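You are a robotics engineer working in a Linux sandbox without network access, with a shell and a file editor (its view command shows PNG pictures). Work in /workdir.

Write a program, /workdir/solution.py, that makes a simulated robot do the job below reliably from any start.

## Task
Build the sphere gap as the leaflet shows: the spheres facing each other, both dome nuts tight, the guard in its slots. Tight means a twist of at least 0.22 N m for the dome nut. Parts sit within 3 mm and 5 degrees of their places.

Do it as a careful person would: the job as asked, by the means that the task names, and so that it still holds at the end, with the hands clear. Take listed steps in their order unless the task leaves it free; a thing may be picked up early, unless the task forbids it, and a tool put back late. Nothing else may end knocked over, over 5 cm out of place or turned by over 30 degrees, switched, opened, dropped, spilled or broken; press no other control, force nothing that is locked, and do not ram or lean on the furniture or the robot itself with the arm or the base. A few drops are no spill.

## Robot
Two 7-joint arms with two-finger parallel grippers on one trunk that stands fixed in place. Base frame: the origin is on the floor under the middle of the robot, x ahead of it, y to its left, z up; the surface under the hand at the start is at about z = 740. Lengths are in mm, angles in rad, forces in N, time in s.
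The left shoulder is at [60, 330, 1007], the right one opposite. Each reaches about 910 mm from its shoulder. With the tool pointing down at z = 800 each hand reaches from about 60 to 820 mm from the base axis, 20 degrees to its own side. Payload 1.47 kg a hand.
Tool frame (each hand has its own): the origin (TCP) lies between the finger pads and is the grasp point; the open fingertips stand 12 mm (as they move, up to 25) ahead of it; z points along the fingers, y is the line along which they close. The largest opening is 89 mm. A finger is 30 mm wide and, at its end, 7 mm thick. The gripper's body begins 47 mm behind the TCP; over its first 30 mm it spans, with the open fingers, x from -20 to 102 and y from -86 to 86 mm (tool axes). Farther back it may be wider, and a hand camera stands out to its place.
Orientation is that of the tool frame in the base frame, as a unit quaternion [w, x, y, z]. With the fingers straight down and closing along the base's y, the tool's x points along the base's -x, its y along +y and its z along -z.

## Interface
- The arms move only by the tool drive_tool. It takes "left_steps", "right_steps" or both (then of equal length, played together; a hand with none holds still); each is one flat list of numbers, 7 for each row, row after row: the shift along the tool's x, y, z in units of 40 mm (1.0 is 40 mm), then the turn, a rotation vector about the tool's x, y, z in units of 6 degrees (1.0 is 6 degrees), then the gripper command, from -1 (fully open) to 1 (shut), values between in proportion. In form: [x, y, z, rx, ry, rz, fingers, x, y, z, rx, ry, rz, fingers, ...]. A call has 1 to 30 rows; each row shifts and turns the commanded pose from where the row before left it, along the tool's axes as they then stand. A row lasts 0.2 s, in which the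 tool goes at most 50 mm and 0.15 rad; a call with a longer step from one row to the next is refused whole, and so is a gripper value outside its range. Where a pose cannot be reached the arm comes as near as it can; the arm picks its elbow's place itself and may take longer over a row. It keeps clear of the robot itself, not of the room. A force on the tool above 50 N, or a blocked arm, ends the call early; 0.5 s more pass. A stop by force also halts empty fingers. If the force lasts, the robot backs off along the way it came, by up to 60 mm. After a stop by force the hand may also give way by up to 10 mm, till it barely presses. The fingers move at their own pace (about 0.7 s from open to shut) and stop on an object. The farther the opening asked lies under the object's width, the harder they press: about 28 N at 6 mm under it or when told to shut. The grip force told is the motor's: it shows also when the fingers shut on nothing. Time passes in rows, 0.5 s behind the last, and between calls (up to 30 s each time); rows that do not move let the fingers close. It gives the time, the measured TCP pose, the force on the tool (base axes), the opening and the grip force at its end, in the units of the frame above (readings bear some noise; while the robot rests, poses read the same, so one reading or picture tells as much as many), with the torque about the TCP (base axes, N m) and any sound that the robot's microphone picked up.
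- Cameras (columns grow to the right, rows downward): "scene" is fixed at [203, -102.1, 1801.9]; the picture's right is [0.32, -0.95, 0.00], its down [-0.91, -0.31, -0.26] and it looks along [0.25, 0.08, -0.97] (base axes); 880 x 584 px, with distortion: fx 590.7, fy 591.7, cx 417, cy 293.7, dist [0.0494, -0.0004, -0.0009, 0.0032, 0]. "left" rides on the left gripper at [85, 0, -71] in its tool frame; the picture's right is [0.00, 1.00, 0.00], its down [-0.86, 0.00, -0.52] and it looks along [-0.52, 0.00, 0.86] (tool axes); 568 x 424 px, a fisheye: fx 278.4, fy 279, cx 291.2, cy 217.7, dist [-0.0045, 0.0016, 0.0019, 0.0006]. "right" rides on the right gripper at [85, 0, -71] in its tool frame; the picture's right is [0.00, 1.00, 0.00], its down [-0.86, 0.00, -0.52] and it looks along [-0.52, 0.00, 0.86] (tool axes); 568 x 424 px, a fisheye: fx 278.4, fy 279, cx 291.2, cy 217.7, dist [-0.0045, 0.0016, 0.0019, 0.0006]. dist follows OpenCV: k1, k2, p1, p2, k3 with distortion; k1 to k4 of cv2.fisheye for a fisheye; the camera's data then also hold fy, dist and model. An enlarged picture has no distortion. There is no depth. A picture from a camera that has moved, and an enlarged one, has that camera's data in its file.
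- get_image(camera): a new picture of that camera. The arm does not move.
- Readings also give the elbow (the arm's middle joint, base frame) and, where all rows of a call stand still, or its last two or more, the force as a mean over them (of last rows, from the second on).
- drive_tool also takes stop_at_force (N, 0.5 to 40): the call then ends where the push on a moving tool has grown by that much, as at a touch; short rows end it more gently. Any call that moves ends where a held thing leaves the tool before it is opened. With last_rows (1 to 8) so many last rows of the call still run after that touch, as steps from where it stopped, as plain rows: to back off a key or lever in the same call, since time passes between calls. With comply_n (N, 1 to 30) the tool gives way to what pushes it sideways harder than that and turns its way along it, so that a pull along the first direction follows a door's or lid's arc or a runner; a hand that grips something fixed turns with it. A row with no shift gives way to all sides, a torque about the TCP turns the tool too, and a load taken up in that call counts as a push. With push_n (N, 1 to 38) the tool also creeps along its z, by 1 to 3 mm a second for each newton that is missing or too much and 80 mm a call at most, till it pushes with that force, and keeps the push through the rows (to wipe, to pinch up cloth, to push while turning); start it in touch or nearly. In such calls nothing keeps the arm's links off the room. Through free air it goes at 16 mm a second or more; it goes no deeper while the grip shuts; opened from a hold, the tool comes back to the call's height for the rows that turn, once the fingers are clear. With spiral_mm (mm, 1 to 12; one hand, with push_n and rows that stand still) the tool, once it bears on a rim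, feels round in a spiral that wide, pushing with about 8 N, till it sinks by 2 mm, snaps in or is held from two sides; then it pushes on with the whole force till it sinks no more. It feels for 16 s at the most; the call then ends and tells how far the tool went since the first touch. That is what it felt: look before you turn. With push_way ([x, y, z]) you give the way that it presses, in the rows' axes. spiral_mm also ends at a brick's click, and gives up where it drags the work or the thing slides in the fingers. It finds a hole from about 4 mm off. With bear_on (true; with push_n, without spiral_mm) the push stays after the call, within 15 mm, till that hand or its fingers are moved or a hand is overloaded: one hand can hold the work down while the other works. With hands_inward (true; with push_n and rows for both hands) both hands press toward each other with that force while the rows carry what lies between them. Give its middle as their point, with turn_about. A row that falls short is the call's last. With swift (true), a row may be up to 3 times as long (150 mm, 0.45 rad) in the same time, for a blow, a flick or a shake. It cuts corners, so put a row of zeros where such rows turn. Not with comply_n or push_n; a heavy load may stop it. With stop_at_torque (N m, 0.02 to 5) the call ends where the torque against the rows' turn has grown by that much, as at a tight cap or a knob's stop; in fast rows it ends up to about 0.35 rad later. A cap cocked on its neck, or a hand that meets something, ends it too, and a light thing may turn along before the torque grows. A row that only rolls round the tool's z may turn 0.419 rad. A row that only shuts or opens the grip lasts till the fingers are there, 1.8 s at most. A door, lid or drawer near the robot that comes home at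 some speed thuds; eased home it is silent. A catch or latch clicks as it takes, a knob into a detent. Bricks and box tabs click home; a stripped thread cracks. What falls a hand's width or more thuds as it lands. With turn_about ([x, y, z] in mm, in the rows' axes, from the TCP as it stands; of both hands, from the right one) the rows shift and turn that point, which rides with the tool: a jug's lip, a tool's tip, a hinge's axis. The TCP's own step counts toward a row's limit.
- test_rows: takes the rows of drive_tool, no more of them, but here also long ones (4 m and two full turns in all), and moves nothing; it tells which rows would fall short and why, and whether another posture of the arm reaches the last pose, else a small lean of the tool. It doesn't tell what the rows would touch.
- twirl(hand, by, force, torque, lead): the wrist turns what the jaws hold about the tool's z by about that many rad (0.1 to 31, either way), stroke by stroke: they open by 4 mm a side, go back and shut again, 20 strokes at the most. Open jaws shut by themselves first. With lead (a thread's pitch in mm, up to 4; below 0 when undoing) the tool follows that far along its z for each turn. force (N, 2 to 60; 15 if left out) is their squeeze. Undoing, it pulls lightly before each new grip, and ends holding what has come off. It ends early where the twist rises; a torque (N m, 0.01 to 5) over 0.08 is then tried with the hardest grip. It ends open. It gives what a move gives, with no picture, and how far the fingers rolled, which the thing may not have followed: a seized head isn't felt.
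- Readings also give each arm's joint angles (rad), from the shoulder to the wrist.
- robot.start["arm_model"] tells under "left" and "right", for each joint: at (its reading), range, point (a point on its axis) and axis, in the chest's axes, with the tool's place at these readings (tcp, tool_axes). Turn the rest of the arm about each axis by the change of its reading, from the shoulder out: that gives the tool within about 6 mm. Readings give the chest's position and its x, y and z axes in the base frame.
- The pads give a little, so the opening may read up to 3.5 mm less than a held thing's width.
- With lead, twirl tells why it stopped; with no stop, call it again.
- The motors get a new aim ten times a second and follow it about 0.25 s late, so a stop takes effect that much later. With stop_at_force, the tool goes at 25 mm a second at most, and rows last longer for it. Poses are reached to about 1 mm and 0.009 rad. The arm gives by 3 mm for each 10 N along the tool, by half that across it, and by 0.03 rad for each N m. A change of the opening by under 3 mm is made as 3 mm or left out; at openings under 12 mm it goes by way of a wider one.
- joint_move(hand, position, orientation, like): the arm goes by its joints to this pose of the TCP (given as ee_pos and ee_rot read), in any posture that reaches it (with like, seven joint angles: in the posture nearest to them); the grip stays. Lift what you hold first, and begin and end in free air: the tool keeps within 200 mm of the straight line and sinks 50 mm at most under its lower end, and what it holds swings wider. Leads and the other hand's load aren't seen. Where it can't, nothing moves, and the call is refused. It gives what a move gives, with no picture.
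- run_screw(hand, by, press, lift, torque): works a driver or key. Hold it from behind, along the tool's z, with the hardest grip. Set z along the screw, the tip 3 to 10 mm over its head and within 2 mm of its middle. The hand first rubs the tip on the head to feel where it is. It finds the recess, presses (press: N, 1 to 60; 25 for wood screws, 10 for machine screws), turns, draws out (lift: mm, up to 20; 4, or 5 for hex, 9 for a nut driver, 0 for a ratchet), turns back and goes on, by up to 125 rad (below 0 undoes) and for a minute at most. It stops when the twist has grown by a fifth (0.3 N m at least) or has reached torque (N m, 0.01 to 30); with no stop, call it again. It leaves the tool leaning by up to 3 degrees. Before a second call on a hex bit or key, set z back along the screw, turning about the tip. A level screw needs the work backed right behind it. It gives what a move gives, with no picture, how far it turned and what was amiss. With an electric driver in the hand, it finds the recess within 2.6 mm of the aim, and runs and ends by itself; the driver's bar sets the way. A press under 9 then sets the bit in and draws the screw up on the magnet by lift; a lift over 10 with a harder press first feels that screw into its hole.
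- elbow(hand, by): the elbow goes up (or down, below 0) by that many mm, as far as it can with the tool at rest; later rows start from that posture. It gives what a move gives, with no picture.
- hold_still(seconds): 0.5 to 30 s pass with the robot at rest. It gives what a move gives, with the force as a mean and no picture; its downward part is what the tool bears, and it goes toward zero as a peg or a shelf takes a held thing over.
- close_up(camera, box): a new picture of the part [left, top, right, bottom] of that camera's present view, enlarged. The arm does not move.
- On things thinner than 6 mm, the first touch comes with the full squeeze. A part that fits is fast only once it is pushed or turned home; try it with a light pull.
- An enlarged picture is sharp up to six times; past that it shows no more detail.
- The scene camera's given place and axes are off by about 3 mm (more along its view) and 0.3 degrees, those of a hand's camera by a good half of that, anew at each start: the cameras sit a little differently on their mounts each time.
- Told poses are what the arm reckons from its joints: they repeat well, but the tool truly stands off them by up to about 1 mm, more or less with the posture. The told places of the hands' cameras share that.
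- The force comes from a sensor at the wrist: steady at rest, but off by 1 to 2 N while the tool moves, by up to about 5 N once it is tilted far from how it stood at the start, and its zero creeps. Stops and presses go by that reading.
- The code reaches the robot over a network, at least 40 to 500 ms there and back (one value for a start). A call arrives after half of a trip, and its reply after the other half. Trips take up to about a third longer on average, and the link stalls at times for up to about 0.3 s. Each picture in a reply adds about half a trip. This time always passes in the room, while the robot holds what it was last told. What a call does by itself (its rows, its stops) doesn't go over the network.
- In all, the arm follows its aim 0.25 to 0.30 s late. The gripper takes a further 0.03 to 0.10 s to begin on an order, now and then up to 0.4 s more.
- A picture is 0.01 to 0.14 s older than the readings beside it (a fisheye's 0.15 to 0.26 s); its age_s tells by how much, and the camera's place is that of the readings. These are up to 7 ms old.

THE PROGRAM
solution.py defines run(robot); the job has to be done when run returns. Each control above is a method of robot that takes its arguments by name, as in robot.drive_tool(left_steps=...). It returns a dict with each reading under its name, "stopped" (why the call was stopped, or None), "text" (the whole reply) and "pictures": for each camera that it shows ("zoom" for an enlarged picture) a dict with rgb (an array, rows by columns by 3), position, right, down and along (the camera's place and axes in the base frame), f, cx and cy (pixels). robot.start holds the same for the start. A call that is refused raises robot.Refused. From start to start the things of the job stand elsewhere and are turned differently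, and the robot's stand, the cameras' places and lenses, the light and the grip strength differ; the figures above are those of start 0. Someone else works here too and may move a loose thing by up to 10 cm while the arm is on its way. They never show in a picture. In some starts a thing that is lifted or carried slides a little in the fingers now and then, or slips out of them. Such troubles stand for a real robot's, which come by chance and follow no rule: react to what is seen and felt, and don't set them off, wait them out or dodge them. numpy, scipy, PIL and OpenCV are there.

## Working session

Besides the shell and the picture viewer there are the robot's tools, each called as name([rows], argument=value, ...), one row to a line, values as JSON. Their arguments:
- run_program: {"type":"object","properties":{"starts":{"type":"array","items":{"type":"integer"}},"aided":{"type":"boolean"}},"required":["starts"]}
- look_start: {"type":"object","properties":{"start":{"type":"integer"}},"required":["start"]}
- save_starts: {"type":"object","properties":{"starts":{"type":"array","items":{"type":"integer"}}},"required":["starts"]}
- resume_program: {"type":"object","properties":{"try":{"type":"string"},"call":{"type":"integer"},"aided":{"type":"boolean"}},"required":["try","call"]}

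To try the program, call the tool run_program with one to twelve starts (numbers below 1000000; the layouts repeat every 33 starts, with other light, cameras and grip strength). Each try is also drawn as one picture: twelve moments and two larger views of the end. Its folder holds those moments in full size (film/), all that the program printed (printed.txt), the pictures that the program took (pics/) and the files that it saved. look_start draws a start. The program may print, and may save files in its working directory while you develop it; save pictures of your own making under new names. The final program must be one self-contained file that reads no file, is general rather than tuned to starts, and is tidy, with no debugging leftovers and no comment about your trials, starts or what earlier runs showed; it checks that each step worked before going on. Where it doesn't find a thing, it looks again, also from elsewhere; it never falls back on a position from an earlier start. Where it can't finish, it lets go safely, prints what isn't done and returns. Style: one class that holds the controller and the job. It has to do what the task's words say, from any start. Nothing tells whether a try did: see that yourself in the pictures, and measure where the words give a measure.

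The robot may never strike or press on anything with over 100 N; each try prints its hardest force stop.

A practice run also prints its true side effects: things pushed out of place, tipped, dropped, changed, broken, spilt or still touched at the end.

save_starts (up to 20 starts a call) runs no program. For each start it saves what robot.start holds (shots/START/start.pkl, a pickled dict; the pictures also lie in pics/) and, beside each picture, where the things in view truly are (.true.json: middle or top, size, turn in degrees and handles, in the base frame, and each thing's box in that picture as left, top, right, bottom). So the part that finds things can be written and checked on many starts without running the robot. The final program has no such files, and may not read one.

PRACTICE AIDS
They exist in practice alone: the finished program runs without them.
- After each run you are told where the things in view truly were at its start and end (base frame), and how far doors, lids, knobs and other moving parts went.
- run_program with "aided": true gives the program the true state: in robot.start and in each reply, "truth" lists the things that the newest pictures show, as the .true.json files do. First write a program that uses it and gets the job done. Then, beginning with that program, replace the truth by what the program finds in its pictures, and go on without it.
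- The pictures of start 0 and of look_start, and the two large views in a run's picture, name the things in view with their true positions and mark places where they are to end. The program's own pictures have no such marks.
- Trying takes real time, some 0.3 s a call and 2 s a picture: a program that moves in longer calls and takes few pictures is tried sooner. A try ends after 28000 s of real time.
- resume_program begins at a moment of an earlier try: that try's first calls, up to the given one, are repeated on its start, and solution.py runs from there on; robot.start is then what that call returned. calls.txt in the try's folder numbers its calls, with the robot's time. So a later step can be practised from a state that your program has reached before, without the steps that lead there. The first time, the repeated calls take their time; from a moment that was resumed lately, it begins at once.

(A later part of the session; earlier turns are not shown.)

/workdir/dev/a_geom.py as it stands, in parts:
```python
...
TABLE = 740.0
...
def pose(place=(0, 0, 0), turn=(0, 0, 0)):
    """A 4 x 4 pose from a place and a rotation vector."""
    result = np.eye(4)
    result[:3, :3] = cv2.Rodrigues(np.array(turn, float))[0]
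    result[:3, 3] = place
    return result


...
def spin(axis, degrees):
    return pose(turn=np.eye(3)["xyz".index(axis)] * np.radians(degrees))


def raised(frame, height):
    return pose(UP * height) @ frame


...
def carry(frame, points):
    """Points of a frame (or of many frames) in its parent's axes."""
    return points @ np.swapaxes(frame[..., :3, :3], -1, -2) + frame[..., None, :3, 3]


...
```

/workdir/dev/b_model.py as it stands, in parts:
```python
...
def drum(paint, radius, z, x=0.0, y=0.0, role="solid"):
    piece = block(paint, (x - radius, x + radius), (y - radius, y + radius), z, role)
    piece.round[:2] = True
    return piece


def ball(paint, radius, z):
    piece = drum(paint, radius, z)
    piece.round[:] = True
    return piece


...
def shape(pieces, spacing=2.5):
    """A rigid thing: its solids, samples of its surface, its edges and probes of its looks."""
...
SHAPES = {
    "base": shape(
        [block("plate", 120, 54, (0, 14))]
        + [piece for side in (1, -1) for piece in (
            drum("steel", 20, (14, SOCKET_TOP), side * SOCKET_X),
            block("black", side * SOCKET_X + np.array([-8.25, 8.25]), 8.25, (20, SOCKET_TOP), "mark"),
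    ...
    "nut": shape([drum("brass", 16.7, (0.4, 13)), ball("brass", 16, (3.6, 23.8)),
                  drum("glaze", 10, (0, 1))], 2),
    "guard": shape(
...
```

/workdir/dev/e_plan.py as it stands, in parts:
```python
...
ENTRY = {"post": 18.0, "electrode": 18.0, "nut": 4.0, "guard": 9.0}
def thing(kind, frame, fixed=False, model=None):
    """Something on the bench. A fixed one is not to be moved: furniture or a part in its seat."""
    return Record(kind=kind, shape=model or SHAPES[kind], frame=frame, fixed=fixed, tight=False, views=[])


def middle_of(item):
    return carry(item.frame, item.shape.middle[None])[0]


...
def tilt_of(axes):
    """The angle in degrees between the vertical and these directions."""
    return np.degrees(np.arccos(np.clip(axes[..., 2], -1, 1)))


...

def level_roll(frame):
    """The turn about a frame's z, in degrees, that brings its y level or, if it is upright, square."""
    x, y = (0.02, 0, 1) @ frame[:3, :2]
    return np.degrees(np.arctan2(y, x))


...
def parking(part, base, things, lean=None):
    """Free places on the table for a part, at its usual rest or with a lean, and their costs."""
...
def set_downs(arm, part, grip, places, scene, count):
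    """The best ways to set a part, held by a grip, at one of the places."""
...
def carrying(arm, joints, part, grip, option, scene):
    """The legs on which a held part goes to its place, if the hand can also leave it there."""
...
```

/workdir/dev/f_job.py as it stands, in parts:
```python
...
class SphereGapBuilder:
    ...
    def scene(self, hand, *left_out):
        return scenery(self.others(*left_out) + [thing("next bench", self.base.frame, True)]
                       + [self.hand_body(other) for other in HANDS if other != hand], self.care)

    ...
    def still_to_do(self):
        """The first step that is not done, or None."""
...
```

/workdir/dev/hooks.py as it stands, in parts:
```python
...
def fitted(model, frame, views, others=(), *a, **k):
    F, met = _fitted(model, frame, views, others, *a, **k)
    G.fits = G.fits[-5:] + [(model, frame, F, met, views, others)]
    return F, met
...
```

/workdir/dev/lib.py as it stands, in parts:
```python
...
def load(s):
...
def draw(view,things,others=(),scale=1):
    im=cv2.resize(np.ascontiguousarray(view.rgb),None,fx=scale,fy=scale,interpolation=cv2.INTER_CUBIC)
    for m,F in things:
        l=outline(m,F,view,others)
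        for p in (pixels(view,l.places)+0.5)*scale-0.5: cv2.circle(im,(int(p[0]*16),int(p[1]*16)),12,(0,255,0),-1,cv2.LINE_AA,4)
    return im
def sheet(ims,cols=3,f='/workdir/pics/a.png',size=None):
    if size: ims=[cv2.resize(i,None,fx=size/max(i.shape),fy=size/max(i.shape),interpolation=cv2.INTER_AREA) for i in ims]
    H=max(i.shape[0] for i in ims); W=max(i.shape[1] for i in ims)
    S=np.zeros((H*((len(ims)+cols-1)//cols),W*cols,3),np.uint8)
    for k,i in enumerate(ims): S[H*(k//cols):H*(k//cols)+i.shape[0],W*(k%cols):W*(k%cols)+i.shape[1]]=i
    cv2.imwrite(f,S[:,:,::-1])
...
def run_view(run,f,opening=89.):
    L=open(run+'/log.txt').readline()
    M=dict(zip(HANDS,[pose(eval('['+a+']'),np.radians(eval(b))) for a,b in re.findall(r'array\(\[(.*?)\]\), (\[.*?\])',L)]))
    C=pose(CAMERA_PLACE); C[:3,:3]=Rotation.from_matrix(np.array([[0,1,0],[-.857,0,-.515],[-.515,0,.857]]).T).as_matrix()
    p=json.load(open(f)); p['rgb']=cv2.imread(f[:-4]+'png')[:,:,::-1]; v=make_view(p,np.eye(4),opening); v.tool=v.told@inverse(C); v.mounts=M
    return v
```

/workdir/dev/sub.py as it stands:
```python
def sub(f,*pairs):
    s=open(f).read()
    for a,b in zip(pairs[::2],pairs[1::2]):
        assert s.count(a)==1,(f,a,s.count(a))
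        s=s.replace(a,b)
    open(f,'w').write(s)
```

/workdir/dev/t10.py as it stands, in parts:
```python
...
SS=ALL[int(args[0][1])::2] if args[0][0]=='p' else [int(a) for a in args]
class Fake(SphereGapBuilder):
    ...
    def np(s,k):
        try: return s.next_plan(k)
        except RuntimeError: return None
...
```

```bash
cd /workdir/dev; cat > t23.py <<'E'
from lib import *
D=pickle.load(open('cache/nuts.pkl','rb'))
def V(d,f,hand=None):
    v=run_view(d['run'],f,53. if hand else 89.); h=hand or f.split('_')[-1][:-5]; v.camera=v.told@v.mounts[h]; v.side=h; return v
R=float(sys.argv[1]) if len(sys.argv)>1 else 12.7
M=shape([drum("brass", 16.7, (0.4, 13)), ball("brass", 16, (3.6, 23.8)), drum("brass", R, (0, 1))], 2)
ims=[]
for d in D:
    if not d['true'] or (d['true'][0]==0 and 'all' not in sys.argv): continue
    z=V(d,d['zoom'],d['hand']); W=[V(d,f) for f in d['wides']]; t0=time.time()
    P=pose((*d['mid'][:2],752 if d['true'][0]==0 else 754)); res=[]
    for tilt,n in ((0,1),(105,10),(145,8),(180,1)):
        for yaw in np.arange(n)*360/n:
            F=P@spin('z',yaw)@spin('y',tilt)@pose(-M.middle); lean=0.25 if 0<tilt<180 else 0.003
            F,met=fitted(M,F,[z],(),7,(5,5,2,lean,lean,lean),P); res.append((met,tilt,F))
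    best=max(res[1:],key=lambda r:r[0]); F,m2=fitted(M,best[2],[z]+W,(),4,(3,3,3,.1,.1,.1),pose(carry(best[2],M.middle[None])[0]))
    print(d['run'][-8:],d['true'],'upright %.2f other %.2f'%(res[0][0],best[0]),'t%.0f y%.0f'%(tilt_of(F[:3,2]),np.degrees(np.arctan2(F[1,2],F[0,2]))),carry(F,M.middle[None])[0],'low %.1f'%carry(F,M.skin)[:,2].min(),np.sort([r[0] for r in res])[::-1][:5],'%.1fs'%(time.time()-t0),flush=True)
    ims.append(draw(z,[(M,F)]))
sheet(ims[-8:],4,size=420)
E
timeout 500 python3 t23.py 12.7
```

```text
start100 (107, 38) upright 0.54 other 0.62 t106 y137 [ 642.34 -218.26  756.57] low 740.6 [0.62 0.54 0.53 0.52 0.51] 0.2s
start100 (146, 136) upright 0.54 other 0.64 t94 y-58 [ 613.45 -192.94  753.4 ] low 736.9 [0.64 0.61 0.6  0.55 0.55] 0.2s
start100 (146, -135) upright 0.59 other 0.63 t139 y80 [663.05   6.17 749.74] low 735.5 [0.63 0.63 0.59 0.56 0.55] 0.2s
start100 (146, -135) upright 0.60 other 0.60 t144 y82 [662.74   5.49 751.91] low 738.1 [0.6  0.6  0.59 0.55 0.54] 0.2s
start100 (146, -135) upright 0.58 other 0.63 t145 y82 [662.98   5.46 752.02] low 738.2 [0.63 0.61 0.58 0.55 0.54] 0.2s
start100 (146, -135) upright 0.57 other 0.57 t98 y69 [663.39   5.81 755.75] low 739.6 [0.57 0.57 0.56 0.54 0.53] 0.2s
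start100 (146, -135) upright 0.55 other 0.61 t94 y71 [663.92   6.92 755.25] low 738.8 [0.61 0.61 0.57 0.55 0.55] 0.2s
```

View /workdir/pics/a.png

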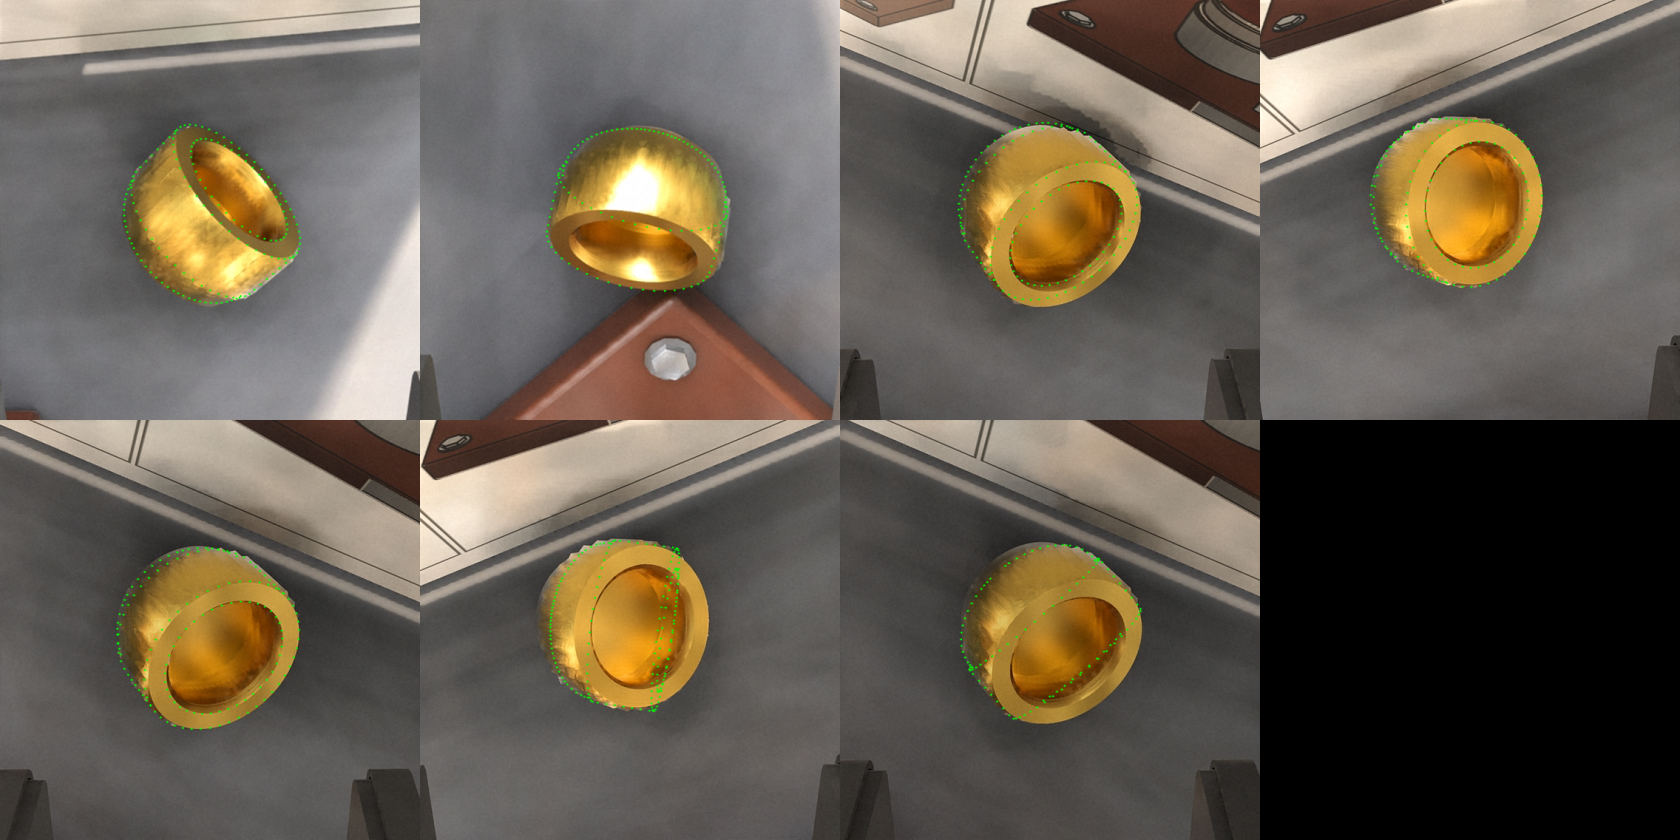

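```bash
cd /workdir/dev; cat > t23.py <<'E'
from lib import *
D=pickle.load(open('cache/nuts.pkl','rb'))
def V(d,f,hand=None):
    v=run_view(d['run'],f,53. if hand else 89.); h=hand or f.split('_')[-1][:-5]; v.camera=v.told@v.mounts[h]; v.side=h; return v
R=float(sys.argv[1]); K=float(sys.argv[2]); SM=float(sys.argv[3])
M=shape([drum("brass", 16.7, (0.4, 13)), ball("brass", 16, (3.6, 23.8)), drum("brass", R, (0, 1))], 2)
ims=[]
for i,d in enumerate(D):
    if not d['true'] or (d['true'][0]==0 and i%4): continue
    z=V(d,d['zoom'],d['hand']); W=[V(d,f) for f in d['wides']]; t0=time.time()
    z.faint*=K
    if SM: z.tones=cv2.GaussianBlur(z.tones,(0,0),SM)
    P=pose((*d['mid'][:2],752 if d['true'][0]==0 else 754)); res=[]
    for tilt,n in ((0,1),(100,14),(125,12),(150,8),(180,1)):
        for yaw in np.arange(n)*360/n:
            F=P@spin('z',yaw)@spin('y',tilt)@pose(-M.middle); lean=0.25 if 0<tilt<180 else 0.003
            F,met=fitted(M,F,[z],(),7,(5,5,2,lean,lean,lean),P); res.append((met,tilt,F))
    best=max(res[1:],key=lambda r:r[0]); F,m2=fitted(M,best[2],[z]+W,(),3,(3,3,3,.05,.05,.05),pose(carry(best[2],M.middle[None])[0]))
    print(d['run'][-8:],d['true'],'faint %.2f upright %.2f other %.2f'%(z.faint,res[0][0],best[0]),'t%.0f y%.0f'%(tilt_of(F[:3,2]),np.degrees(np.arctan2(F[1,2],F[0,2]))),carry(F,M.middle[None])[0],'low %.1f'%carry(F,M.skin)[:,2].min(),np.sort([r[0] for r in res])[::-1][:5],'%.1fs'%(time.time()-t0),flush=True)
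    if d['true'][0]: ims.append(draw(z,[(M,F)]))
sheet(ims[-8:],4,size=420)
E
timeout 500 python3 t23.py 12.7 3 0; timeout 500 python3 t23.py 12.7 2 2
```

```text
start102 (0, 37) faint 0.22 upright 0.38 other 0.32 t75 y-108 [ 387.74 -213.35  747.4 ] low 728.6 [0.38 0.32 0.32 0.31 0.3 ] 0.3s
start104 (0, 4) faint 0.18 upright 0.49 other 0.40 t75 y-95 [ 409.83 -184.83  747.33] low 728.5 [0.49 0.4  0.4  0.39 0.39] 0.2s
start126 (0, -142) faint 0.22 upright 0.00 other 0.00 t108 y3 [ 629.8  -251.69  749.25] low 733.3 [0. 0. 0. 0. 0.] 0.0s
start108 (0, -39) faint 0.16 upright 0.48 other 0.38 t75 y-74 [ 459.13 -226.3   750.03] low 731.2 [0.48 0.38 0.37 0.37 0.37] 0.2s
start117 (0, -136) faint 0.27 upright 0.41 other 0.34 t62 y125 [ 364.5  -365.51  747.41] low 727.7 [0.41 0.34 0.33 0.32 0.32] 0.2s
start130 (0, 9) faint 0.17 upright 0.46 other 0.37 t72 y100 [ 378.22 -276.61  749.63] low 730.5 [0.46 0.37 0.36 0.36 0.35] 0.2s
_start99 (0, 49) faint 0.20 upright 0.43 other 0.36 t146 y-85 [381.49   8.45 746.75] low 733.1 [0.43 0.36 0.36 0.35 0.35] 0.3s
start100 (107, 38) faint 0.23 upright 0.29 other 0.49 t106 y137 [ 642.49 -218.22  756.25] low 740.3 [0.49 0.48 0.45 0.4  0.33] 0.2s
start100 (0, -86) faint 0.20 upright 0.40 other 0.32 t72 y46 [ 418.04 -152.68  750.04] low 731.0 [0.4  0.32 0.31 0.31 0.3 ] 0.2s
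start100 (146, 136) faint 0.24 upright 0.23 other 0.49 t145 y-62 [ 612.14 -191.64  751.93] low 738.2 [0.49 0.49 0.49 0.45 0.39] 0.2s
start100 (146, -135) faint 0.27 upright 0.35 other 0.43 t83 y-3 [666.83   2.16 751.65] low 733.8 [0.43 0.41 0.41 0.4  0.36] 0.3s
start100 (146, -135) faint 0.25 upright 0.36 other 0.52 t145 y83 [662.68   5.55 752.07] low 738.2 [0.52 0.47 0.36 0.36 0.34] 0.3s
start100 (146, -135) faint 0.28 upright 0.30 other 0.42 t76 y-2 [666.64   2.63 754.22] low 735.6 [0.42 0.38 0.38 0.38 0.37] 0.3s
start100 (146, -135) faint 0.26 upright 0.34 other 0.45 t178 y96 [662.72   3.28 750.37] low 738.5 [0.45 0.38 0.35 0.34 0.34] 0.3s
start100 (146, -135) faint 0.29 upright 0.27 other 0.40 t80 y-4 [666.68   2.86 753.23] low 735.1 [0.4  0.38 0.37 0.36 0.36] 0.2s
start101 (0, -148) faint 0.25 upright 0.00 other 0.00 t94 y2 [ 337.73 -150.11  747.42] low 731.0 [0. 0. 0. 0. 0.] 0.0s
start101 (0, -32) faint 0.18 upright 0.50 other 0.40 t73 y-46 [ 304.86 -249.48  748.3 ] low 729.4 [0.5  0.4  0.39 0.38 0.38] 0.2s
start110 (0, 103) faint 0.22 upright 0.34 other 0.31 t75 y-101 [386.1  -95.46 747.28] low 728.5 [0.34 0.31 0.31 0.29 0.28] 0.3s
start110 (0, 101) faint 0.24 upright 0.38 other 0.32 t77 y-77 [331.17 137.85 745.74] low 727.2 [0.38 0.32 0.29 0.28 0.28] 0.3s
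start102 (0, 37) faint 0.15 upright 0.35 other 0.28 t76 y-133 [ 386.52 -212.39  747.61] low 728.9 [0.35 0.28 0.27 0.27 0.26] 0.3s
start104 (0, 4) faint 0.12 upright 0.43 other 0.36 t155 y104 [ 410.09 -180.16  744.85] low 731.9 [0.43 0.36 0.36 0.35 0.35] 0.2s
start126 (0, -142) faint 0.15 upright 0.00 other 0.00 t108 y3 [ 629.8  -251.69  749.25] low 733.3 [0. 0. 0. 0. 0.] 0.1s
start108 (0, -39) faint 0.11 upright 0.44 other 0.34 t79 y-156 [ 455.45 -225.85  752.72] low 734.4 [0.44 0.34 0.34 0.33 0.33] 0.2s
start117 (0, -136) faint 0.18 upright 0.33 other 0.27 t76 y155 [ 363.25 -366.17  747.77] low 729.1 [0.33 0.27 0.27 0.27 0.26] 0.3s
start130 (0, 9) faint 0.11 upright 0.41 other 0.35 t72 y98 [ 378.31 -276.7   749.48] low 730.4 [0.41 0.35 0.32 0.32 0.32] 0.2s
_start99 (0, 49) faint 0.14 upright 0.36 other 0.31 t146 y-97 [380.75   6.52 743.63] low 730.0 [0.36 0.31 0.3  0.29 0.29] 0.3s
start100 (107, 38) faint 0.15 upright 0.29 other 0.45 t106 y137 [ 642.57 -218.16  756.13] low 740.2 [0.45 0.44 0.35 0.3  0.3 ] 0.3s
start100 (0, -86) faint 0.14 upright 0.35 other 0.30 t74 y47 [ 417.95 -152.68  750.06] low 731.1 [0.35 0.3  0.29 0.27 0.27] 0.3s
start100 (146, 136) faint 0.16 upright 0.22 other 0.45 t145 y-62 [ 612.16 -191.58  751.84] low 738.1 [0.45 0.45 0.44 0.41 0.38] 0.3s
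start100 (146, -135) faint 0.18 upright 0.33 other 0.41 t143 y87 [661.84   5.12 750.23] low 736.3 [0.41 0.39 0.37 0.36 0.35] 0.3s
start100 (146, -135) faint 0.17 upright 0.27 other 0.43 t145 y83 [662.69   5.56 752.06] low 738.3 [0.43 0.42 0.41 0.38 0.36] 0.3s
start100 (146, -135) faint 0.18 upright 0.33 other 0.39 t146 y84 [662.86   5.51 752.15] low 738.4 [0.39 0.39 0.39 0.37 0.36] 0.3s
start100 (146, -135) faint 0.17 upright 0.24 other 0.42 t146 y83 [662.58   5.92 751.09] low 737.3 [0.42 0.41 0.39 0.36 0.35] 0.3s
start100 (146, -135) faint 0.19 upright 0.31 other 0.37 t147 y84 [662.69   5.48 750.97] low 737.3 [0.37 0.37 0.37 0.37 0.37] 0.3s
start101 (0, -148) faint 0.17 upright 0.00 other 0.00 t94 y2 [ 337.73 -150.11  747.42] low 731.0 [0. 0. 0. 0. 0.] 0.0s
start101 (0, -32) faint 0.12 upright 0.45 other 0.35 t75 y-45 [ 304.65 -249.44  748.  ] low 729.2 [0.45 0.35 0.34 0.34 0.34] 0.3s
start110 (0, 103) faint 0.15 upright 0.33 other 0.29 t75 y-100 [386.22 -95.58 747.27] low 728.5 [0.33 0.29 0.28 0.27 0.26] 0.3s
start110 (0, 101) faint 0.16 upright 0.33 other 0.26 t152 y104 [330.41 141.18 743.89] low 730.7 [0.33 0.26 0.26 0.26 0.24] 0.3s
```

```bash
cd /workdir/dev; python3 - <<'E'
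from sub import sub
sub('b_model.py','drum("glaze", 10, (0, 1))], 2)','drum("brass", 12.7, (0, 1))], 2)')
sub('e_plan.py','''def level_roll(frame):''','''def way_up(nut, view, others):
    """The pose of a nut that may stand or lie on its dome, judged by the strong edges in a close view."""
    view = Record(**{**vars(view), "faint": 2.5 * view.faint, "tones": cv2.GaussianBlur(view.tones, (0, 0), 1.5)})
    pivot, trials = pose(middle_of(nut)), []
    for tilt, step, lean in ((0, 360, 0.003), (100, 24, 0.25), (125, 30, 0.25), (150, 36, 0.25), (180, 360, 0.1)):
        for yaw in range(0, 360, step):
            frame = pivot @ spin("z", yaw) @ spin("y", tilt) @ pose(-nut.shape.middle)
            frame, met = fitted(nut.shape, frame, [view], others, 7, (5, 5, 2, lean, lean, lean), pivot)
            trials.append((frame, met - 0.01 * max(TABLE - 3 - carry(frame, nut.shape.skin)[:, 2].min(), 0)))
    return max(trials, key=lambda trial: trial[1])[0]


def level_roll(frame):''')
E
cat > t23.py <<'E'
from lib import *
D=pickle.load(open('cache/nuts.pkl','rb'))
def V(d,f,hand=None):
    v=run_view(d['run'],f,53. if hand else 89.); h=hand or f.split('_')[-1][:-5]; v.camera=v.told@v.mounts[h]; v.side=h; return v
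M=SHAPES['nut']; _f=fitted; LOG=[]
def fitted(*a,**k):
    r=_f(*a,**k); LOG.append(r); return r
for i,d in enumerate(D):
    if not d['true']: continue
    z=V(d,d['zoom'],d['hand']); n=thing('nut',pose(np.array(d['mid'])-M.middle)); LOG.clear(); F=way_up(n,z,())
    sc=[m-0.01*max(737-carry(f,M.skin)[:,2].min(),0) for f,m in LOG]
    if sc[0]>0: print(d['run'][-8:],d['true'],'%.2f %.2f'%(sc[0],max(sc[1:])),'t%.0f y%.0f'%(tilt_of(F[:3,2]),np.degrees(np.arctan2(F[1,2],F[0,2]))),carry(F,M.middle[None])[0]-d['mid'],flush=True)
E
timeout 500 python3 t23.py
```

```text
Traceback (most recent call last):
  File "/workdir/dev/t23.py", line 12, in <module>
    if sc[0]>0: print(d['run'][-8:],d['true'],'%.2f %.2f'%(sc[0],max(sc[1:])),'t%.0f y%.0f'%(tilt_of(F[:3,2]),np.degrees(np.arctan2(F[1,2],F[0,2]))),carry(F,M.middle[None])[0]-d['mid'],flush=True)
       ~~^^^
IndexError: list index out of range
```

```bash
cd /workdir/dev; sed -i 's/^for i,d in enumerate(D):/import lib; lib.fitted=fitted\nfor i,d in enumerate(D):/' t23.py; timeout 500 python3 t23.py
```

```text
start102 (0, 37) 0.32 0.23 t0 y-117 [ 1.07  1.39 -0.04]
start102 (0, 109) 0.36 0.30 t0 y13 [ 0.02 -0.33 -0.43]
start102 (0, 110) 0.40 0.27 t0 y-64 [ 0.97 -0.79 -0.44]
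start104 (0, 150) 0.43 0.31 t0 y145 [-0.83 -0.81 -0.96]
start104 (0, 4) 0.41 0.32 t0 y-71 [ 0.96  0.5  -0.23]
start112 (0, 22) 0.39 0.27 t0 y-38 [-1.18  1.63 -1.25]
start112 (0, 165) 0.39 0.29 t0 y-110 [-0.51  0.69 -1.3 ]
start126 (0, -86) 0.44 0.33 t0 y-114 [ 0.43  1.46 -1.19]
start108 (0, -160) 0.50 0.30 t0 y40 [ 1.15 -0.47 -0.41]
start108 (0, 56) 0.45 0.31 t0 y-64 [ 0.39  0.65 -0.9 ]
start108 (0, -38) 0.46 0.31 t0 y-38 [-0.27  0.56 -1.32]
start108 (0, -39) 0.42 0.29 t0 y-109 [ 0.16 -0.55  0.12]
start108 (0, -34) 0.40 0.28 t0 y91 [-1.28  0.87 -1.05]
start117 (0, -59) 0.21 0.17 t0 y-86 [ 1.48  1.03 -0.16]
start117 (0, -134) 0.26 0.19 t0 y58 [ 0.26  0.86 -0.03]
start117 (0, -136) 0.32 0.25 t0 y132 [0.87 1.44 0.7 ]
start123 (0, -57) 0.34 0.26 t0 y-109 [ 0.38  0.75 -0.22]
start123 (0, 119) 0.44 0.25 t0 y120 [-0.65  0.15 -0.8 ]
start130 (0, -95) 0.30 0.22 t0 y88 [-0.35 -0.07 -0.46]
start130 (0, 9) 0.40 0.29 t0 y92 [ 1.51 -0.16 -0.73]
start130 (0, 11) 0.51 0.37 t0 y36 [ 1.66  0.25 -0.11]
_start99 (0, -88) 0.37 0.28 t0 y-176 [ 1.4  -1.29 -0.26]
_start99 (0, 49) 0.42 0.33 t0 y-103 [ 0.06  0.43 -0.58]
_start99 (0, 49) 0.34 0.26 t0 y91 [ 0.8  -1.22 -0.8 ]
start100 (0, 76) 0.36 0.26 t0 y109 [-0.76  0.98  0.28]
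start100 (107, 38) 0.25 0.46 t106 y137 [-2.9   1.93  1.05]
start100 (0, -86) 0.33 0.23 t0 y89 [ 0.98 -1.05 -1.24]
start100 (146, 136) 0.20 0.43 t145 y-62 [ 0.26 -3.4   0.26]
start100 (146, -135) 0.25 0.40 t145 y82 [ 0.82 -0.33  0.42]
start100 (146, -135) 0.21 0.44 t172 y-169 [ 1.4  -1.04 -3.4 ]
start100 (146, -135) 0.30 0.39 t165 y-123 [ 0.89 -3.04 -0.14]
start100 (146, -135) 0.20 0.43 t168 y-167 [ 0.33 -0.94 -2.71]
start100 (146, -135) 0.27 0.37 t146 y83 [0.31 0.37 0.02]
start101 (0, -152) 0.40 0.28 t0 y-39 [-0.85  0.71 -0.9 ]
start101 (0, -29) 0.47 0.36 t0 y166 [ 0.41  0.19 -0.12]
start101 (0, -32) 0.42 0.30 t0 y-56 [ 0.37  1.06 -0.47]
start101 (0, -32) 0.27 0.19 t0 y-85 [ 0.39  2.01 -0.74]
start110 (0, 85) 0.25 0.20 t0 y-3 [-0.91 -1.24 -0.35]
start110 (0, -45) 0.31 0.21 t0 y89 [ 0.48 -0.54  0.25]
start110 (0, 103) 0.30 0.22 t0 y-101 [-0.3   0.25 -0.11]
start110 (0, 99) 0.31 0.21 t0 y69 [ 0.81 -0.21 -0.13]
start110 (0, 102) 0.29 0.22 t0 y-63 [-0.66  0.21 -0.8 ]
start110 (0, 101) 0.31 0.20 t0 y-53 [ 0.61 -1.27  0.06]
start111 (0, 88) 0.27 0.24 t0 y-167 [-1.    0.42 -0.49]
start111 (0, 84) 0.24 0.18 t0 y-120 [-0.57 -0.1  -0.9 ]
start111 (0, -53) 0.41 0.29 t0 y126 [ 1.67  0.63 -0.19]
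```

```bash
cd /workdir/dev; cat t10.py; grep -n "" ../runs/022_start100/calls.txt | sed -n 575,590p; grep -n "" ../runs/022_start100/log.txt | sed -n 104,110p | cut -c1-200
```

```text
from lib import *
exec(open('/workdir/dev/xarm.py').read())
args=sys.argv[1:]
SS=ALL[int(args[0][1])::2] if args[0][0]=='p' else [int(a) for a in args]
class Fake(SphereGapBuilder):
    def __init__(s,found):
        st={'chest position':[0,0,1007],'chest axes':np.eye(3),'arm_model':ARM_MODEL,'left_gripper_width':89,'right_gripper_width':89}
        super().__init__(Record(start=st)); s.q={h:s.arms[h].zero for h in HANDS}
        s.T={h:s.arms[h].chest@s.arms[h].tool for h in HANDS}
        s.things=[thing(k,F@spin('z',180*(k=='base' and F[1,0]<0)),k not in STEPS) for k,F in found]; s.base=s.things[0]
        for t in s.things: settle(t)
        for st in SURVEY+((-150,340,294),):
            for h in HANDS:
                G=resting_pose(h,s.base.frame[:3,3],s.arms[h],*st); l=leg(s.arms[h],s.q[h],s.T[h],G)
                if l is None: print('survey leg fails',h,st); continue
                s.q[h],s.T[h]=l.joints,G
    def np(s,k):
        try: return s.next_plan(k)
        except RuntimeError: return None
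    def in_reach(s,h,l): return True
    def tool(s,h): return s.T[h]
    def joints(s,h): return s.q[h]
for s in SS:
    g=Fake(pickle.load(open(f'cache/found{s}.pkl','rb'))); out=f'{s} '; t0=time.time()
    for n in range(12):
        k=g.still_to_do()
        if k is None: break
        p=g.np(k)
        if p is None: out+=f'NO PLAN {k}'; break
        t1=tilt_of(-(p.part.frame@p.grip.tool)[:3,2]); t2=tilt_of(-(p.option.frame@p.grip.tool)[:3,2])
        out+=('' if p.seating else '*')+f'{p.part.kind[0]}{p.hand[0].upper()}{p.cost:.0f}'+(f'({t1:.0f}/{t2:.0f})' if max(t1,t2)>13 else '')+(f'w{p.grip.width:.0f}' if p.grip.width!=GRIPS[p.part.kind][0][1] else '')+('!' if g.care<1 else '')+' '
        p.part.frame=p.option.frame; p.part.fixed=p.seating; p.part.tight=True
    print(out,'%.0fs'%(time.time()-t0),flush=True)
575:575 1007.9 s get_image
576:576 1011.1 s drive_tool
577:577 1011.3 s get_image
578:578 1011.5 s get_image
579:579 1013.2 s drive_tool
580:580 1023.3 s close_up
581:581 1023.6 s close_up
582:582 1029.6 s test_rows
583:583 1032.7 s drive_tool
584:584 1034.5 s drive_tool
585:585 1034.6 s close_up
586:586 1035.8 s drive_tool
587:587 1036.7 s drive_tool
588:588 1037.7 s drive_tool
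589:589 1040.8 s drive_tool
590:590 1041.7 s drive_tool
104: 493  943 1359  lower 6.4 [-1.4, 0.6, -0.4] stopped in row 6 (
105: 501  951 1371  lower 6.3 [-0.9, 1.3, -0.5] stopped in row 6 (
106: 509  960 1382  lower 6.1 [-1.4, 0.9, -0.4] stopped in row 6 (
107: 517  968 1393  lower 6.4 [-1.3, 1.0, -0.5] stopped in row 6 (
108: 525  976 1405  lower 6.8 [-1.4, 1.5, -0.5] stopped in row 6 (
109: 526  977 1406 TROUBLE in insert the nut does not go into its seat ov052 d[-1.6  1.3  0.6] r[0. 0. 0.] met 0.53 n2
110: 553 1013 1479 survey base[539.1 -61.4 756.6] t0 y90 ; post#[ 539.3 -136.5  818.5] t0 y-90 ERR[-0.7 -1.5  0.5] tr; post#[539.5  13.4 818.7] t0 y-90 ERR[-0.5 -0.6  0.7] tr; electrode#[539.8   8.1 8
```

```bash
cd /workdir/dev; cat > t24.py <<'E'
# can a part that is stuck over its seat be parked again?
exec(open('t10.py').read().split('for s in SS:')[0])
for s in SS:
    g=Fake(pickle.load(open(f'cache/found{s}.pkl','rb'))); out=f'{s} '; t0=time.time()
    for n in range(12):
        k=g.still_to_do()
        if k is None: break
        p=g.np(k)
        if p is None: out+=f'NO PLAN {k}'; break
        if p.seating:
            arm=g.arms[p.hand]; legs=carrying(arm,p.legs[-1].joints,p.part,p.grip,p.option,p.scene); q=legs[-1].joints
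            p.part.frame=raised(p.option.frame,ENTRY[k]+6); sc=g.scene(p.hand,p.part); P=parking(p.part,g.base,g.things)
            O=set_downs(arm,p.part,p.grip,P,sc,60); ok=[bool(carrying(arm,q,p.part,p.grip,o,sc)) for o in O]
            out+=f'{k[0]}{p.hand[0]}:{len(P)}/{sum(ok)}of{len(O)} '
        p.part.frame=p.option.frame; p.part.fixed=p.seating; p.part.tight=True
    print(out,'%.0fs'%(time.time()-t0),flush=True)
E
timeout 550 python3 t24.py 100 101 102 103 104 105
```

```text
100 pr:96/4of4 pl:88/4of4 er:37/3of4 el:30/4of4 nr:234/4of4 nr:234/4of4 gr:92/4of4  52s
101 pl:122/4of4 pl:122/4of4 el:47/4of4 el:35/4of4 nr:234/4of4 nr:216/4of4 gr:108/4of4  33s
102 pl:140/4of4 pl:140/4of4 er:31/3of4 el:28/4of4 nr:252/4of4 nr:252/4of4 gr:98/4of4  28s
103 pl:118/4of4 pl:118/4of4 er:14/4of4 el:11/3of4 nl:198/4of4 nr:252/4of4 gr:98/4of4  32s
104 pl:90/4of4 pl:124/4of4 el:16/4of4 er:33/4of4 nr:252/4of4 nr:252/4of4 gr:90/4of4  30s
105 pl:78/4of4 pl:78/4of4 el:6/4of4 er:9/4of4 nr:234/0of4 nr:252/4of4 gr:118/4of4  29s
```

```bash
cd /workdir; cat runs/020_start121/log.txt | cut -c1-330 | head -24; grep -h "PLAN.*electrode" -A2 runs/022_*/log.txt | grep -E "PLAN|confirm" | cut -c1-175 | head -70
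```

```text
  22   26   58 base [488.7 -10.8 740. ] {'left': (array([ 2.4, -1.1,  3.2]), [0.04, 0.16, 0.03]), 'right': (array([-0.2,  0.1,  0.6]), [0.02, -0.05, 0.0])}
  25   32  127 survey base[488.7 -10.8 756.6] t0 y90 ; leaflet[712.9 -24.6 873.1] t30 y-87 ; holder[481.6 225.3 760. ] t0 y-94 ERR[-1.4 -0.7  0. ] tru; guard[ 551.1 -270.9  823.8] t0 y48 ERR[-0.9  0.1 -0.2] true; post[297.2 251.9 759.8] t89 y173 ERR[-1.8 -0.1  0.8] tru; post[580.7 -69.9 802. ] t0 y-161 ERR[-1.3 -0.9  0. ] tr; el
  25   32  148 PLAN PARK left electrode[453.9  13.7 768.4] t101 y-167 -> [329.4  13.4 756.2] cost 3.9 care 1.0 w24 open 44 depth 6 tilt 19/4 yaw -165/-100
  28   67  164  confirm 1.1 ov002 d[-0.4  0.2  0.2] r[ 0.2  0.1 -0.6] met 0.60 n9 fresh 0.59 ERR[-1.5 -0.  -0.4] true t28 y-168
  31   72  170  confirm 1.1 ov003 d[-0.1 -0.1  0.3] r[ 0.3 -0.5 -0.3] met 0.63 n2 fresh 0.61 ERR[-1.6 -0.2 -0. ] true t28 y-168
  35   77  175  pick True width 24.0 [-0.1, 0.4, 0.2] inhand true [-47.4  -0.4  20.7] est [-49.   -0.7  20.5]
  39   82  188  sight 1.8 ov004 d[-1.2  0.3 -0.5] r[ 0.8 -0.1  0. ] met 0.58 n2 w 23.5 ERR[-1.9 -0.9  0.7] true t38 y-100 inhand true [-47.7  -0.2  21.6] est [-48.9  -1.9  21. ]
  43   91  198  lower 0.0 [-0.2, 0.3, 0.6] stopped in row 10 
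  48   95  207  confirm 1.9 ov005 d[ 1.6 -0.2  0.5] r[ 0.2 -0.2  0.2] met 0.57 n3 fresh 0.54 ERR[-1.8 -0.2  0.2] true t34 y-100
  50  101  224 PLAN PARK left electrode[489.4 178.5 760.6] t90 y-108 -> [351.9 126.2 756.2] cost 10.1 care 1.0 w10 open 30 depth 6 tilt 1/4 yaw -108/140
  53  116  238  confirm 1.2 ov006 d[-0.1 -0.2 -0.1] r[ 0.8 -0.3  0.4] met 0.60 n9 fresh 0.54 ERR[-1.7 -0.6 -0.5] true t74 y-107
  56  121  246  confirm 1.0 ov007 d[-0.2 -0.3  0.3] r[0.5 0.  0.2] met 0.60 n2 fresh 0.62 ERR[-1.9 -0.9 -0.1] true t74 y-107
  60  127  251  pick True width 9.9 [0.0, 0.2, 0.1] inhand true [ 6.3  0.2 19.4] est [ 5.1 -0.4 19.5]
  64  133  262  sight 1.8 ov008 d[-0.7 -1.4  0.5] r[ 0.3  0.3 -0.2] met 0.57 n2 w 9.9 ERR[-1.8 -0.5  0.7] true t77 y140 inhand true [ 6.5 -0.3 19.7] est [ 5.4  1.2 19.1]
  68  142  269  lower 0.9 [-0.1, 0.2, 0.9] stopped in row 9 (
  73  145  277  confirm 1.5 ov009 d[ 0.6 -0.2 -0.9] r[ 0.2  0.5 -0.3] met 0.60 n3 fresh 0.52 ERR[-1.6  0.2 -0.4] true t79 y140
  75  154  288 PLAN seat right post[580.7 -69.9 802. ] t0 y-161 -> [488.7 -85.8 756. ] cost 0.4 care 1.0 w24 open 44 depth 8 tilt 0/0 yaw -161/-90
  78  165  299  confirm 0.4 ov010 d[ 0.3  0.2 -0. ] r[-0.1 -0.   0.1] met 0.54 n9 fresh 0.62 ERR[-1.  -0.7  0. ] true t0 y19
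  81  170  304  confirm 0.4 ov011 d[ 0.2  0.1 -0. ] r[ 0.1 -0.   0.3] met 0.64 n2 fresh 0.60 ERR[-0.8 -0.6  0. ] true t0 y19
  85  176  309  pick True width 24.0 [-0.2, -0.2, 0.1] inhand true [ 0.7  0.1 54. ] est [-0.2  0.4 54. ]
  89  180  320  sight 1.3 ov012 d[-0.9  0.   0.2] r[-0.2 -0.3  0.2] met 0.68 n2 w 24.0 ERR[-1.4 -0.9  0.6] true t1 y90 inhand true [ 0.7  1.  54.4] est [-0.2 -0.4 53.8]
  95  186  329  sight 0.4 ov013 d[-0.1  0.1  0.2] r[ 0.1 -0.   0.1] met 0.68 n2 w 24.0 ERR[-1.3 -0.6  0.5] true t1 y89 inhand true [ 0.5  0.8 54.1] est [-0.  -0.5 53.6]
  99  195  340  lower 0.3 [-0.8, -0.5, -1.9] stopped in row 18 
 103  199  346  seated post#[489.2 -86.3 818.2] t0 y-90 ov014 d[ 0.2 -0.2 -0.1] r[-0.1  0.4 -0.1] met 0.65 n2 ERR[-0.8 -1.3  0.2] true t0 y89
  23   24  142 PLAN PARK left electrode[636.7  -3.3 754.5] t84 y95 -> [ 380.1 -277.2  756.2] cost 14.7 care 1.0 w10 open 17 depth 4 tilt 29/4 yaw 94/-100
  26   60  150  confirm 2.7 ov002 d[ 0.3 -0.   0.5] r[-1.7 -0.1  0.8] met 0.51 n9 fresh 0.49 ERR[-1.  -1.4 -2.1] true t101 y96
  29   65  155  confirm 2.4 ov003 d[ 0.4 -0.2  1. ] r[-0.6 -0.2  1. ] met 0.45 n2 fresh 0.55 ERR[-0.7 -1.6 -1. ] true t101 y96
 261  604  912 PLAN seat right electrode[ 510.  -274.5  755.4] t86 y-164 -> [ 539.2 -136.4  867.5] cost 6.1 care 1.0 w24 open 44 depth 4 tilt 19/22 yaw -164/88
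 264  628  918  confirm 2.0 ov029 d[-0.5  0.3  1.3] r[-0.  -0.5 -0.1] met 0.53 n9 fresh 0.57 ERR[-0.5 -1.2 -0.3] true t168 y-164
 267  632  922  confirm 0.9 ov030 d[-0.8 -0.   0. ] r[-0.1  0.2 -0.1] met 0.61 n2 fresh 0.59 ERR[-1.3 -1.2 -0.3] true t168 y-164
 293  663  989 PLAN PARK left electrode[394.5 162.  757.8] t89 y-106 -> [379.8   2.8 756.2] cost 8.5 care 1.0 w10 open 21 depth 6 tilt 14/4 yaw -106/-100
 296  681  993  confirm 4.6 ov034 d[ 0.5 -1.   2. ] r[ 1.9 -0.3 -0.5] met 0.56 n9 fresh 0.56 ERR[ 1.  -1.  -1.2] true t1 y-107
 299  685  997  confirm 2.6 ov035 d[0.  0.5 1.3] r[ 0.9 -0.5 -0.1] met 0.63 n2 fresh 0.60 ERR[ 1.  -0.5  0.1] true t1 y-107
 320  708 1031 PLAN seat left electrode[378.9  -1.3 755. ] t85 y-100 -> [539.4  13.5 867.7] cost 2.4 care 1.0 w24 open 44 depth 6 tilt 5/1 yaw -100/-90
 323  717 1037  confirm 0.4 ov038 d[ 0.1 -0.2  0.2] r[-0.1 -0.3  0. ] met 0.62 n3 fresh 0.53 ERR[ 1.  -1.6 -1.9] true t18 y-100
 326  721 1041  confirm 1.2 ov039 d[0.1 0.4 0.8] r[ 0.2 -0.3  0.2] met 0.57 n3 fresh 0.55 ERR[ 1.  -1.2 -1.1] true t18 y-100
 183  319  454 PLAN seat left electrode[361.9  44.5 754.4] t86 y-22 -> [490.1  64.5 867.5] cost 2.5 care 1.0 w24 open 44 depth 6 tilt 4/1 yaw -22/-90
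 187  335  463  confirm 1.3 ov023 d[0.8 0.4 0.6] r[ 0.2 -0.3 -0.3] met 0.54 n9 fresh 0.46 ERR[ 0.6 -0.1 -2. ] true t4 y-23
 190  339  468  confirm 1.6 ov024 d[0.2 0.6 1.2] r[-0.1  0.3 -0. ] met 0.54 n2 fresh 0.57 ERR[ 0.9  0.5 -0.9] true t4 y-23
 217  377  545 PLAN PARK left electrode[327.3 180.9 759.3] t90 y-159 -> [330.9  74.1 756.2] cost 4.9 care 1.0 w10 open 30 depth 6 tilt 15/4 yaw -159/-100
 220  401  550  confirm 0.7 ov028 d[-0.4  0.1  0.2] r[ 0.2 -0.2 -0.3] met 0.59 n9 fresh 0.51 ERR[-0.1  1.1 -1.6] true t1 y-160
 223  406  554  confirm 1.9 ov029 d[-0.3 -0.   1. ] r[ 0.5 -0.7 -0.2] met 0.53 n2 fresh 0.54 ERR[-0.4  1.1 -0.6] true t1 y-160
 254  451  657 PLAN PARK left electrode[340.7 190.3 759.4] t90 y-160 -> [330.9  65.3 756.2] cost 7.7 care 1.0 w40 open 60 depth 12 tilt 1/4 yaw -160/100
 257  486  662  confirm 0.8 ov031 d[-0.4  0.   0.2] r[-0.1 -0.2 -0.5] met 0.61 n9 fresh 0.50 ERR[ 0.3  0.3 -1.5] true t11 y-160
 260  491  666  confirm 2.8 ov032 d[-0.4  0.1  1.3] r[ 0.3 -1.2 -0.2] met 0.56 n2 fresh 0.51 ERR[-0.   0.4 -0.1] true t11 y-160
 281  520  705 PLAN seat left electrode[329.1  69.7 754.8] t85 y100 -> [490.  -85.1 867.7] cost 2.9 care 1.0 w24 open 44 depth 6 tilt 5/1 yaw -80/-90
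 285  536  714  confirm 0.7 ov035 d[-0.1 -0.4  0.4] r[-0.2  0.2  0.1] met 0.57 n3 fresh 0.52 ERR[-0.   1.3 -1.8] true t12 y100
 288  540  718  confirm 1.9 ov036 d[0.2 0.  1.1] r[-0.6 -0.1  0.2] met 0.53 n3 fresh 0.48 ERR[ 0.2  1.3 -0.7] true t12 y100
 127  217  350 PLAN seat left electrode[355.5 193.3 775.4] t88 y-90 -> [440.8  63.9 867.4] cost 1.7 care 1.0 w24 open 44 depth 9 tilt 2/1 yaw -90/-89
 130  226  354  confirm 3.1 ov015 d[-0.3 -1.1  1.4] r[ 1.1 -0.1  0.5] met 0.56 n9 fresh 0.68 ERR[ 1.3 -1.8 -0.2] true t0 y-90
 133  231  358  confirm 1.0 ov016 d[ 0.1 -0.1  0.4] r[0.5 0.1 0.1] met 0.67 n2 fresh 0.63 ERR[ 1.3 -1.8  0.2] true t0 y-90
 159  262  469 PLAN PARK left electrode[568.9 -34.5 755.9] t85 y-91 -> [281.2  33.6 756.2] cost 7.9 care 0.4 w10 open 21 depth 6 tilt 15/4 yaw -91/-100
 162  301  473  confirm 1.0 ov020 d[ 0.2 -0.2  0.5] r[ 0.3  0.1 -0.3] met 0.54 n9 fresh 0.49 ERR[ 1.  -1.7 -0.7] true t164 y-90
 165  306  478  confirm 2.3 ov021 d[0.6 0.5 1. ] r[0.4 0.3 1.4] met 0.49 n2 fresh 0.58 ERR[ 1.6 -1.2  0.4] true t164 y-90
  50   82  214 PLAN PARK left electrode[383.4 171.  754.3] t84 y115 -> [372.5   4.  756.2] cost 13.8 care 0.4 w10 open 21 depth 4 tilt 21/16 yaw 119/-120
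  53  117  221  confirm 2.4 ov006 d[-0.4 -0.4  0.7] r[-1.   0.2 -0.9] met 0.50 n9 fresh 0.56 ERR[ 0.  -0.4 -1.9] true t146 y114
  56  122  226  confirm 0.4 ov007 d[-0.2 -0.1  0.2] r[ 0.1  0.1 -0.1] met 0.60 n2 fresh 0.55 ERR[-0.1 -0.5 -1.7] true t146 y114
 182  312  477 PLAN seat right electrode[371.   -0.3 753.2] t85 y-119 -> [490.4  65.3 867.4] cost 3.6 care 1.0 w24 open 44 depth 4 tilt 5/1 yaw -119/90
 185  324  483  confirm 2.2 ov023 d[-1.3 -0.4  1.3] r[-0.2 -0.3  0.4] met 0.43 n9 fresh 0.52 ERR[-1.3 -0.8 -2.5] true t162 y-119
 188  328  488  confirm 2.7 ov024 d[-0.2 -0.1  1.3] r[ 1.  -0.7  0. ] met 0.43 n2 fresh 0.53 ERR[-1.5 -0.9 -1.2] true t162 y-119
 221  381  580 PLAN seat right electrode[327.3   6.5 753.5] t84 y84 -> [490.4  65.3 867.4] cost 3.5 care 1.0 w24 open 44 depth 4 tilt 6/1 yaw -96/-90
 224  406  589  confirm 1.4 ov026 d[-0.2 -0.   0.7] r[-0.5  0.3  0. ] met 0.51 n9 fresh 0.58 ERR[-0.9  0.5 -2.8] true t137 y84
 227  410  594  confirm 2.3 ov027 d[-0.2 -0.1  1.3] r[-0.8  0.1 -0.2] met 0.57 n2 fresh 0.51 ERR[-1.1  0.3 -1.5] true t137 y84
 253  440  645 PLAN seat left electrode[326.8 275.3 754.1] t85 y95 -> [490.  216.  867.5] cost 3.5 care 1.0 w24 open 44 depth 6 tilt 5/1 yaw -85/89
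 256  451  650  confirm 1.7 ov031 d[ 0.8 -0.5  1. ] r[-0.4  0.4 -0.4] met 0.50 n9 fresh 0.60 ERR[ 1.6 -0.1 -1.9] true t17 y94
 259  455  655  confirm 0.9 ov032 d[-0.  -0.1  0.3] r[-0.5  0.2 -0.1] met 0.59 n2 fresh 0.51 ERR[ 1.6 -0.3 -1.6] true t17 y94
  24   30  142 PLAN PARK right electrode[372.1  62.7 765.5] t100 y-141 -> [279.9  26.1 756.2] cost 3.8 care 1.0 w24 open 44 depth 6 tilt 10/4 yaw -141/100
  27   62  150  confirm 1.6 ov002 d[-0.6 -1.3  0.3] r[ 0.2  0.3 -0.1] met 0.51 n9 fresh 0.57 ERR[-0.5 -0.6 -2.2] true t12 y-141
  30   66  154  confirm 2.0 ov003 d[ 0.6 -0.3  1.4] r[ 0.3 -0.4  0.1] met 0.60 n2 fresh 0.60 ERR[ 0.1 -0.9 -0.8] true t12 y-141
  62  112  244 PLAN PARK right electrode[393.2  69.6 765.3] t99 y-145 -> [278.3  34.9 756.2] cost 4.3 care 1.0 w24 open 44 depth 4 tilt 9/4 yaw -145/-80
  65  144  250  confirm 0.9 ov005 d[-0.4 -0.4  0.5] r[-0.1 -0.   0.1] met 0.56 n9 fresh 0.62 ERR[-1.3  0.2 -1.2] true t28 y-145
  68  148  254  confirm 0.8 ov006 d[-0.  -0.4 -0.4] r[-0.3  0.1 -0.1] met 0.60 n2 fresh 0.62 ERR[-1.3 -0.3 -1.6] true t28 y-145
 190  321  489 PLAN seat right electrode[277.1  32.7 753.3] t86 y-80 -> [439.2 165.8 867. ] cost 2.8 care 1.0 w24 open 44 depth 6 tilt 4/1 yaw -80/-90
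 193  334  497  confirm 3.5 ov022 d[ 1.5 -0.7  2.4] r[-0.1  0.2  0.7] met 0.50 n9 fresh 0.58 ERR[ 0.6 -0.  -1.3] true t28 y-80
 196  338  501  confirm 0.8 ov023 d[ 0.6 -0.4 -0. ] r[ 0.2  0.3 -0. ] met 0.60 n2 fresh 0.60 ERR[ 1.2 -0.4 -1.3] true t28 y-80
 222  368  575 PLAN PARK right electrode[294.3 305.2 760.3] t91 y170 -> [279.9  86.1 756.2] cost 9.0 care 1.0 w10 open 30 depth 6 tilt 1/4 yaw 170/100
 225  393  581  confirm 2.1 ov027 d[ 1.4 -0.7 -0. ] r[-0.5 -0.8 -0.3] met 0.55 n9 fresh 0.62 ERR[-0.3  0.5 -0.7] true t1 y170
 228  397  586  confirm 1.6 ov028 d[ 0.  -0.   0.7] r[-0.9 -0.6  0.1] met 0.56 n2 fresh 0.64 ERR[-0.3  0.5 -0.1] true t1 y170
 259  444  665 PLAN seat left electrode[262.4 135.7 756.3] t83 y153 -> [439.5  14.7 867.8] cost 2.8 care 1.0 w24 open 44 depth 6 tilt 7/1 yaw 153/90
 262  464  671  confirm 2.6 ov031 d[-0.7  0.3 -0.2] r[-0.6 -1.8 -0.3] met 0.53 n9 fresh 0.47 ERR[-1.3  1.1 -0.9] true t84 y153
 265  468  675  confirm 1.6 ov032 d[-1.1  0.6 -0.2] r[-0.3 -0.5 -0.1] met 0.54 n2 fresh 0.55 ERR[-2.4  1.6 -1.2] true t84 y153
  23   22  124 PLAN PARK left electrode[647.6  91.5 769.2] t85 y-16 -> [479.5  95.  756.2] cost 3.8 care 1.0 w24 open 44 depth 6 tilt 5/4 yaw 164/100
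  26   51  131  confirm 1.3 ov002 d[-0.7  0.2  0.2] r[-0.   0.7 -0.1] met 0.57 n9 fresh 0.58 ERR[-0.   1.8 -1.5] true t4 y-16
  29   55  135  confirm 1.3 ov003 d[-0.3  0.2  1.1] r[-0.3  0.  -0.1] met 0.57 n2 fresh 0.60 ERR[-0.3  1.9 -0.4] true t4 y-16
 180  327  507 PLAN seat right electrode[533.6 -22.4 761. ] t94 y-164 -> [640.7  65.7 867.5] cost 6.1 care 1.0 w24 open 44 depth 6 tilt 36/30 yaw -161/-90
 183  340  513  confirm 1.8 ov022 d[-0.5 -0.6  0.9] r[-0.6  0.4  0. ] met 0.52 n9 fresh 0.49 ERR[ 0.1  0.9 -1.1] true t3 y-164
 186  344  517  confirm 0.9 ov023 d[-0.2 -0.6 -0.1] r[ 0.1 -0.3 -0.2] met 0.57 n2 fresh 0.64 ERR[-0.1  0.3 -1.2] true t3 y-164
```

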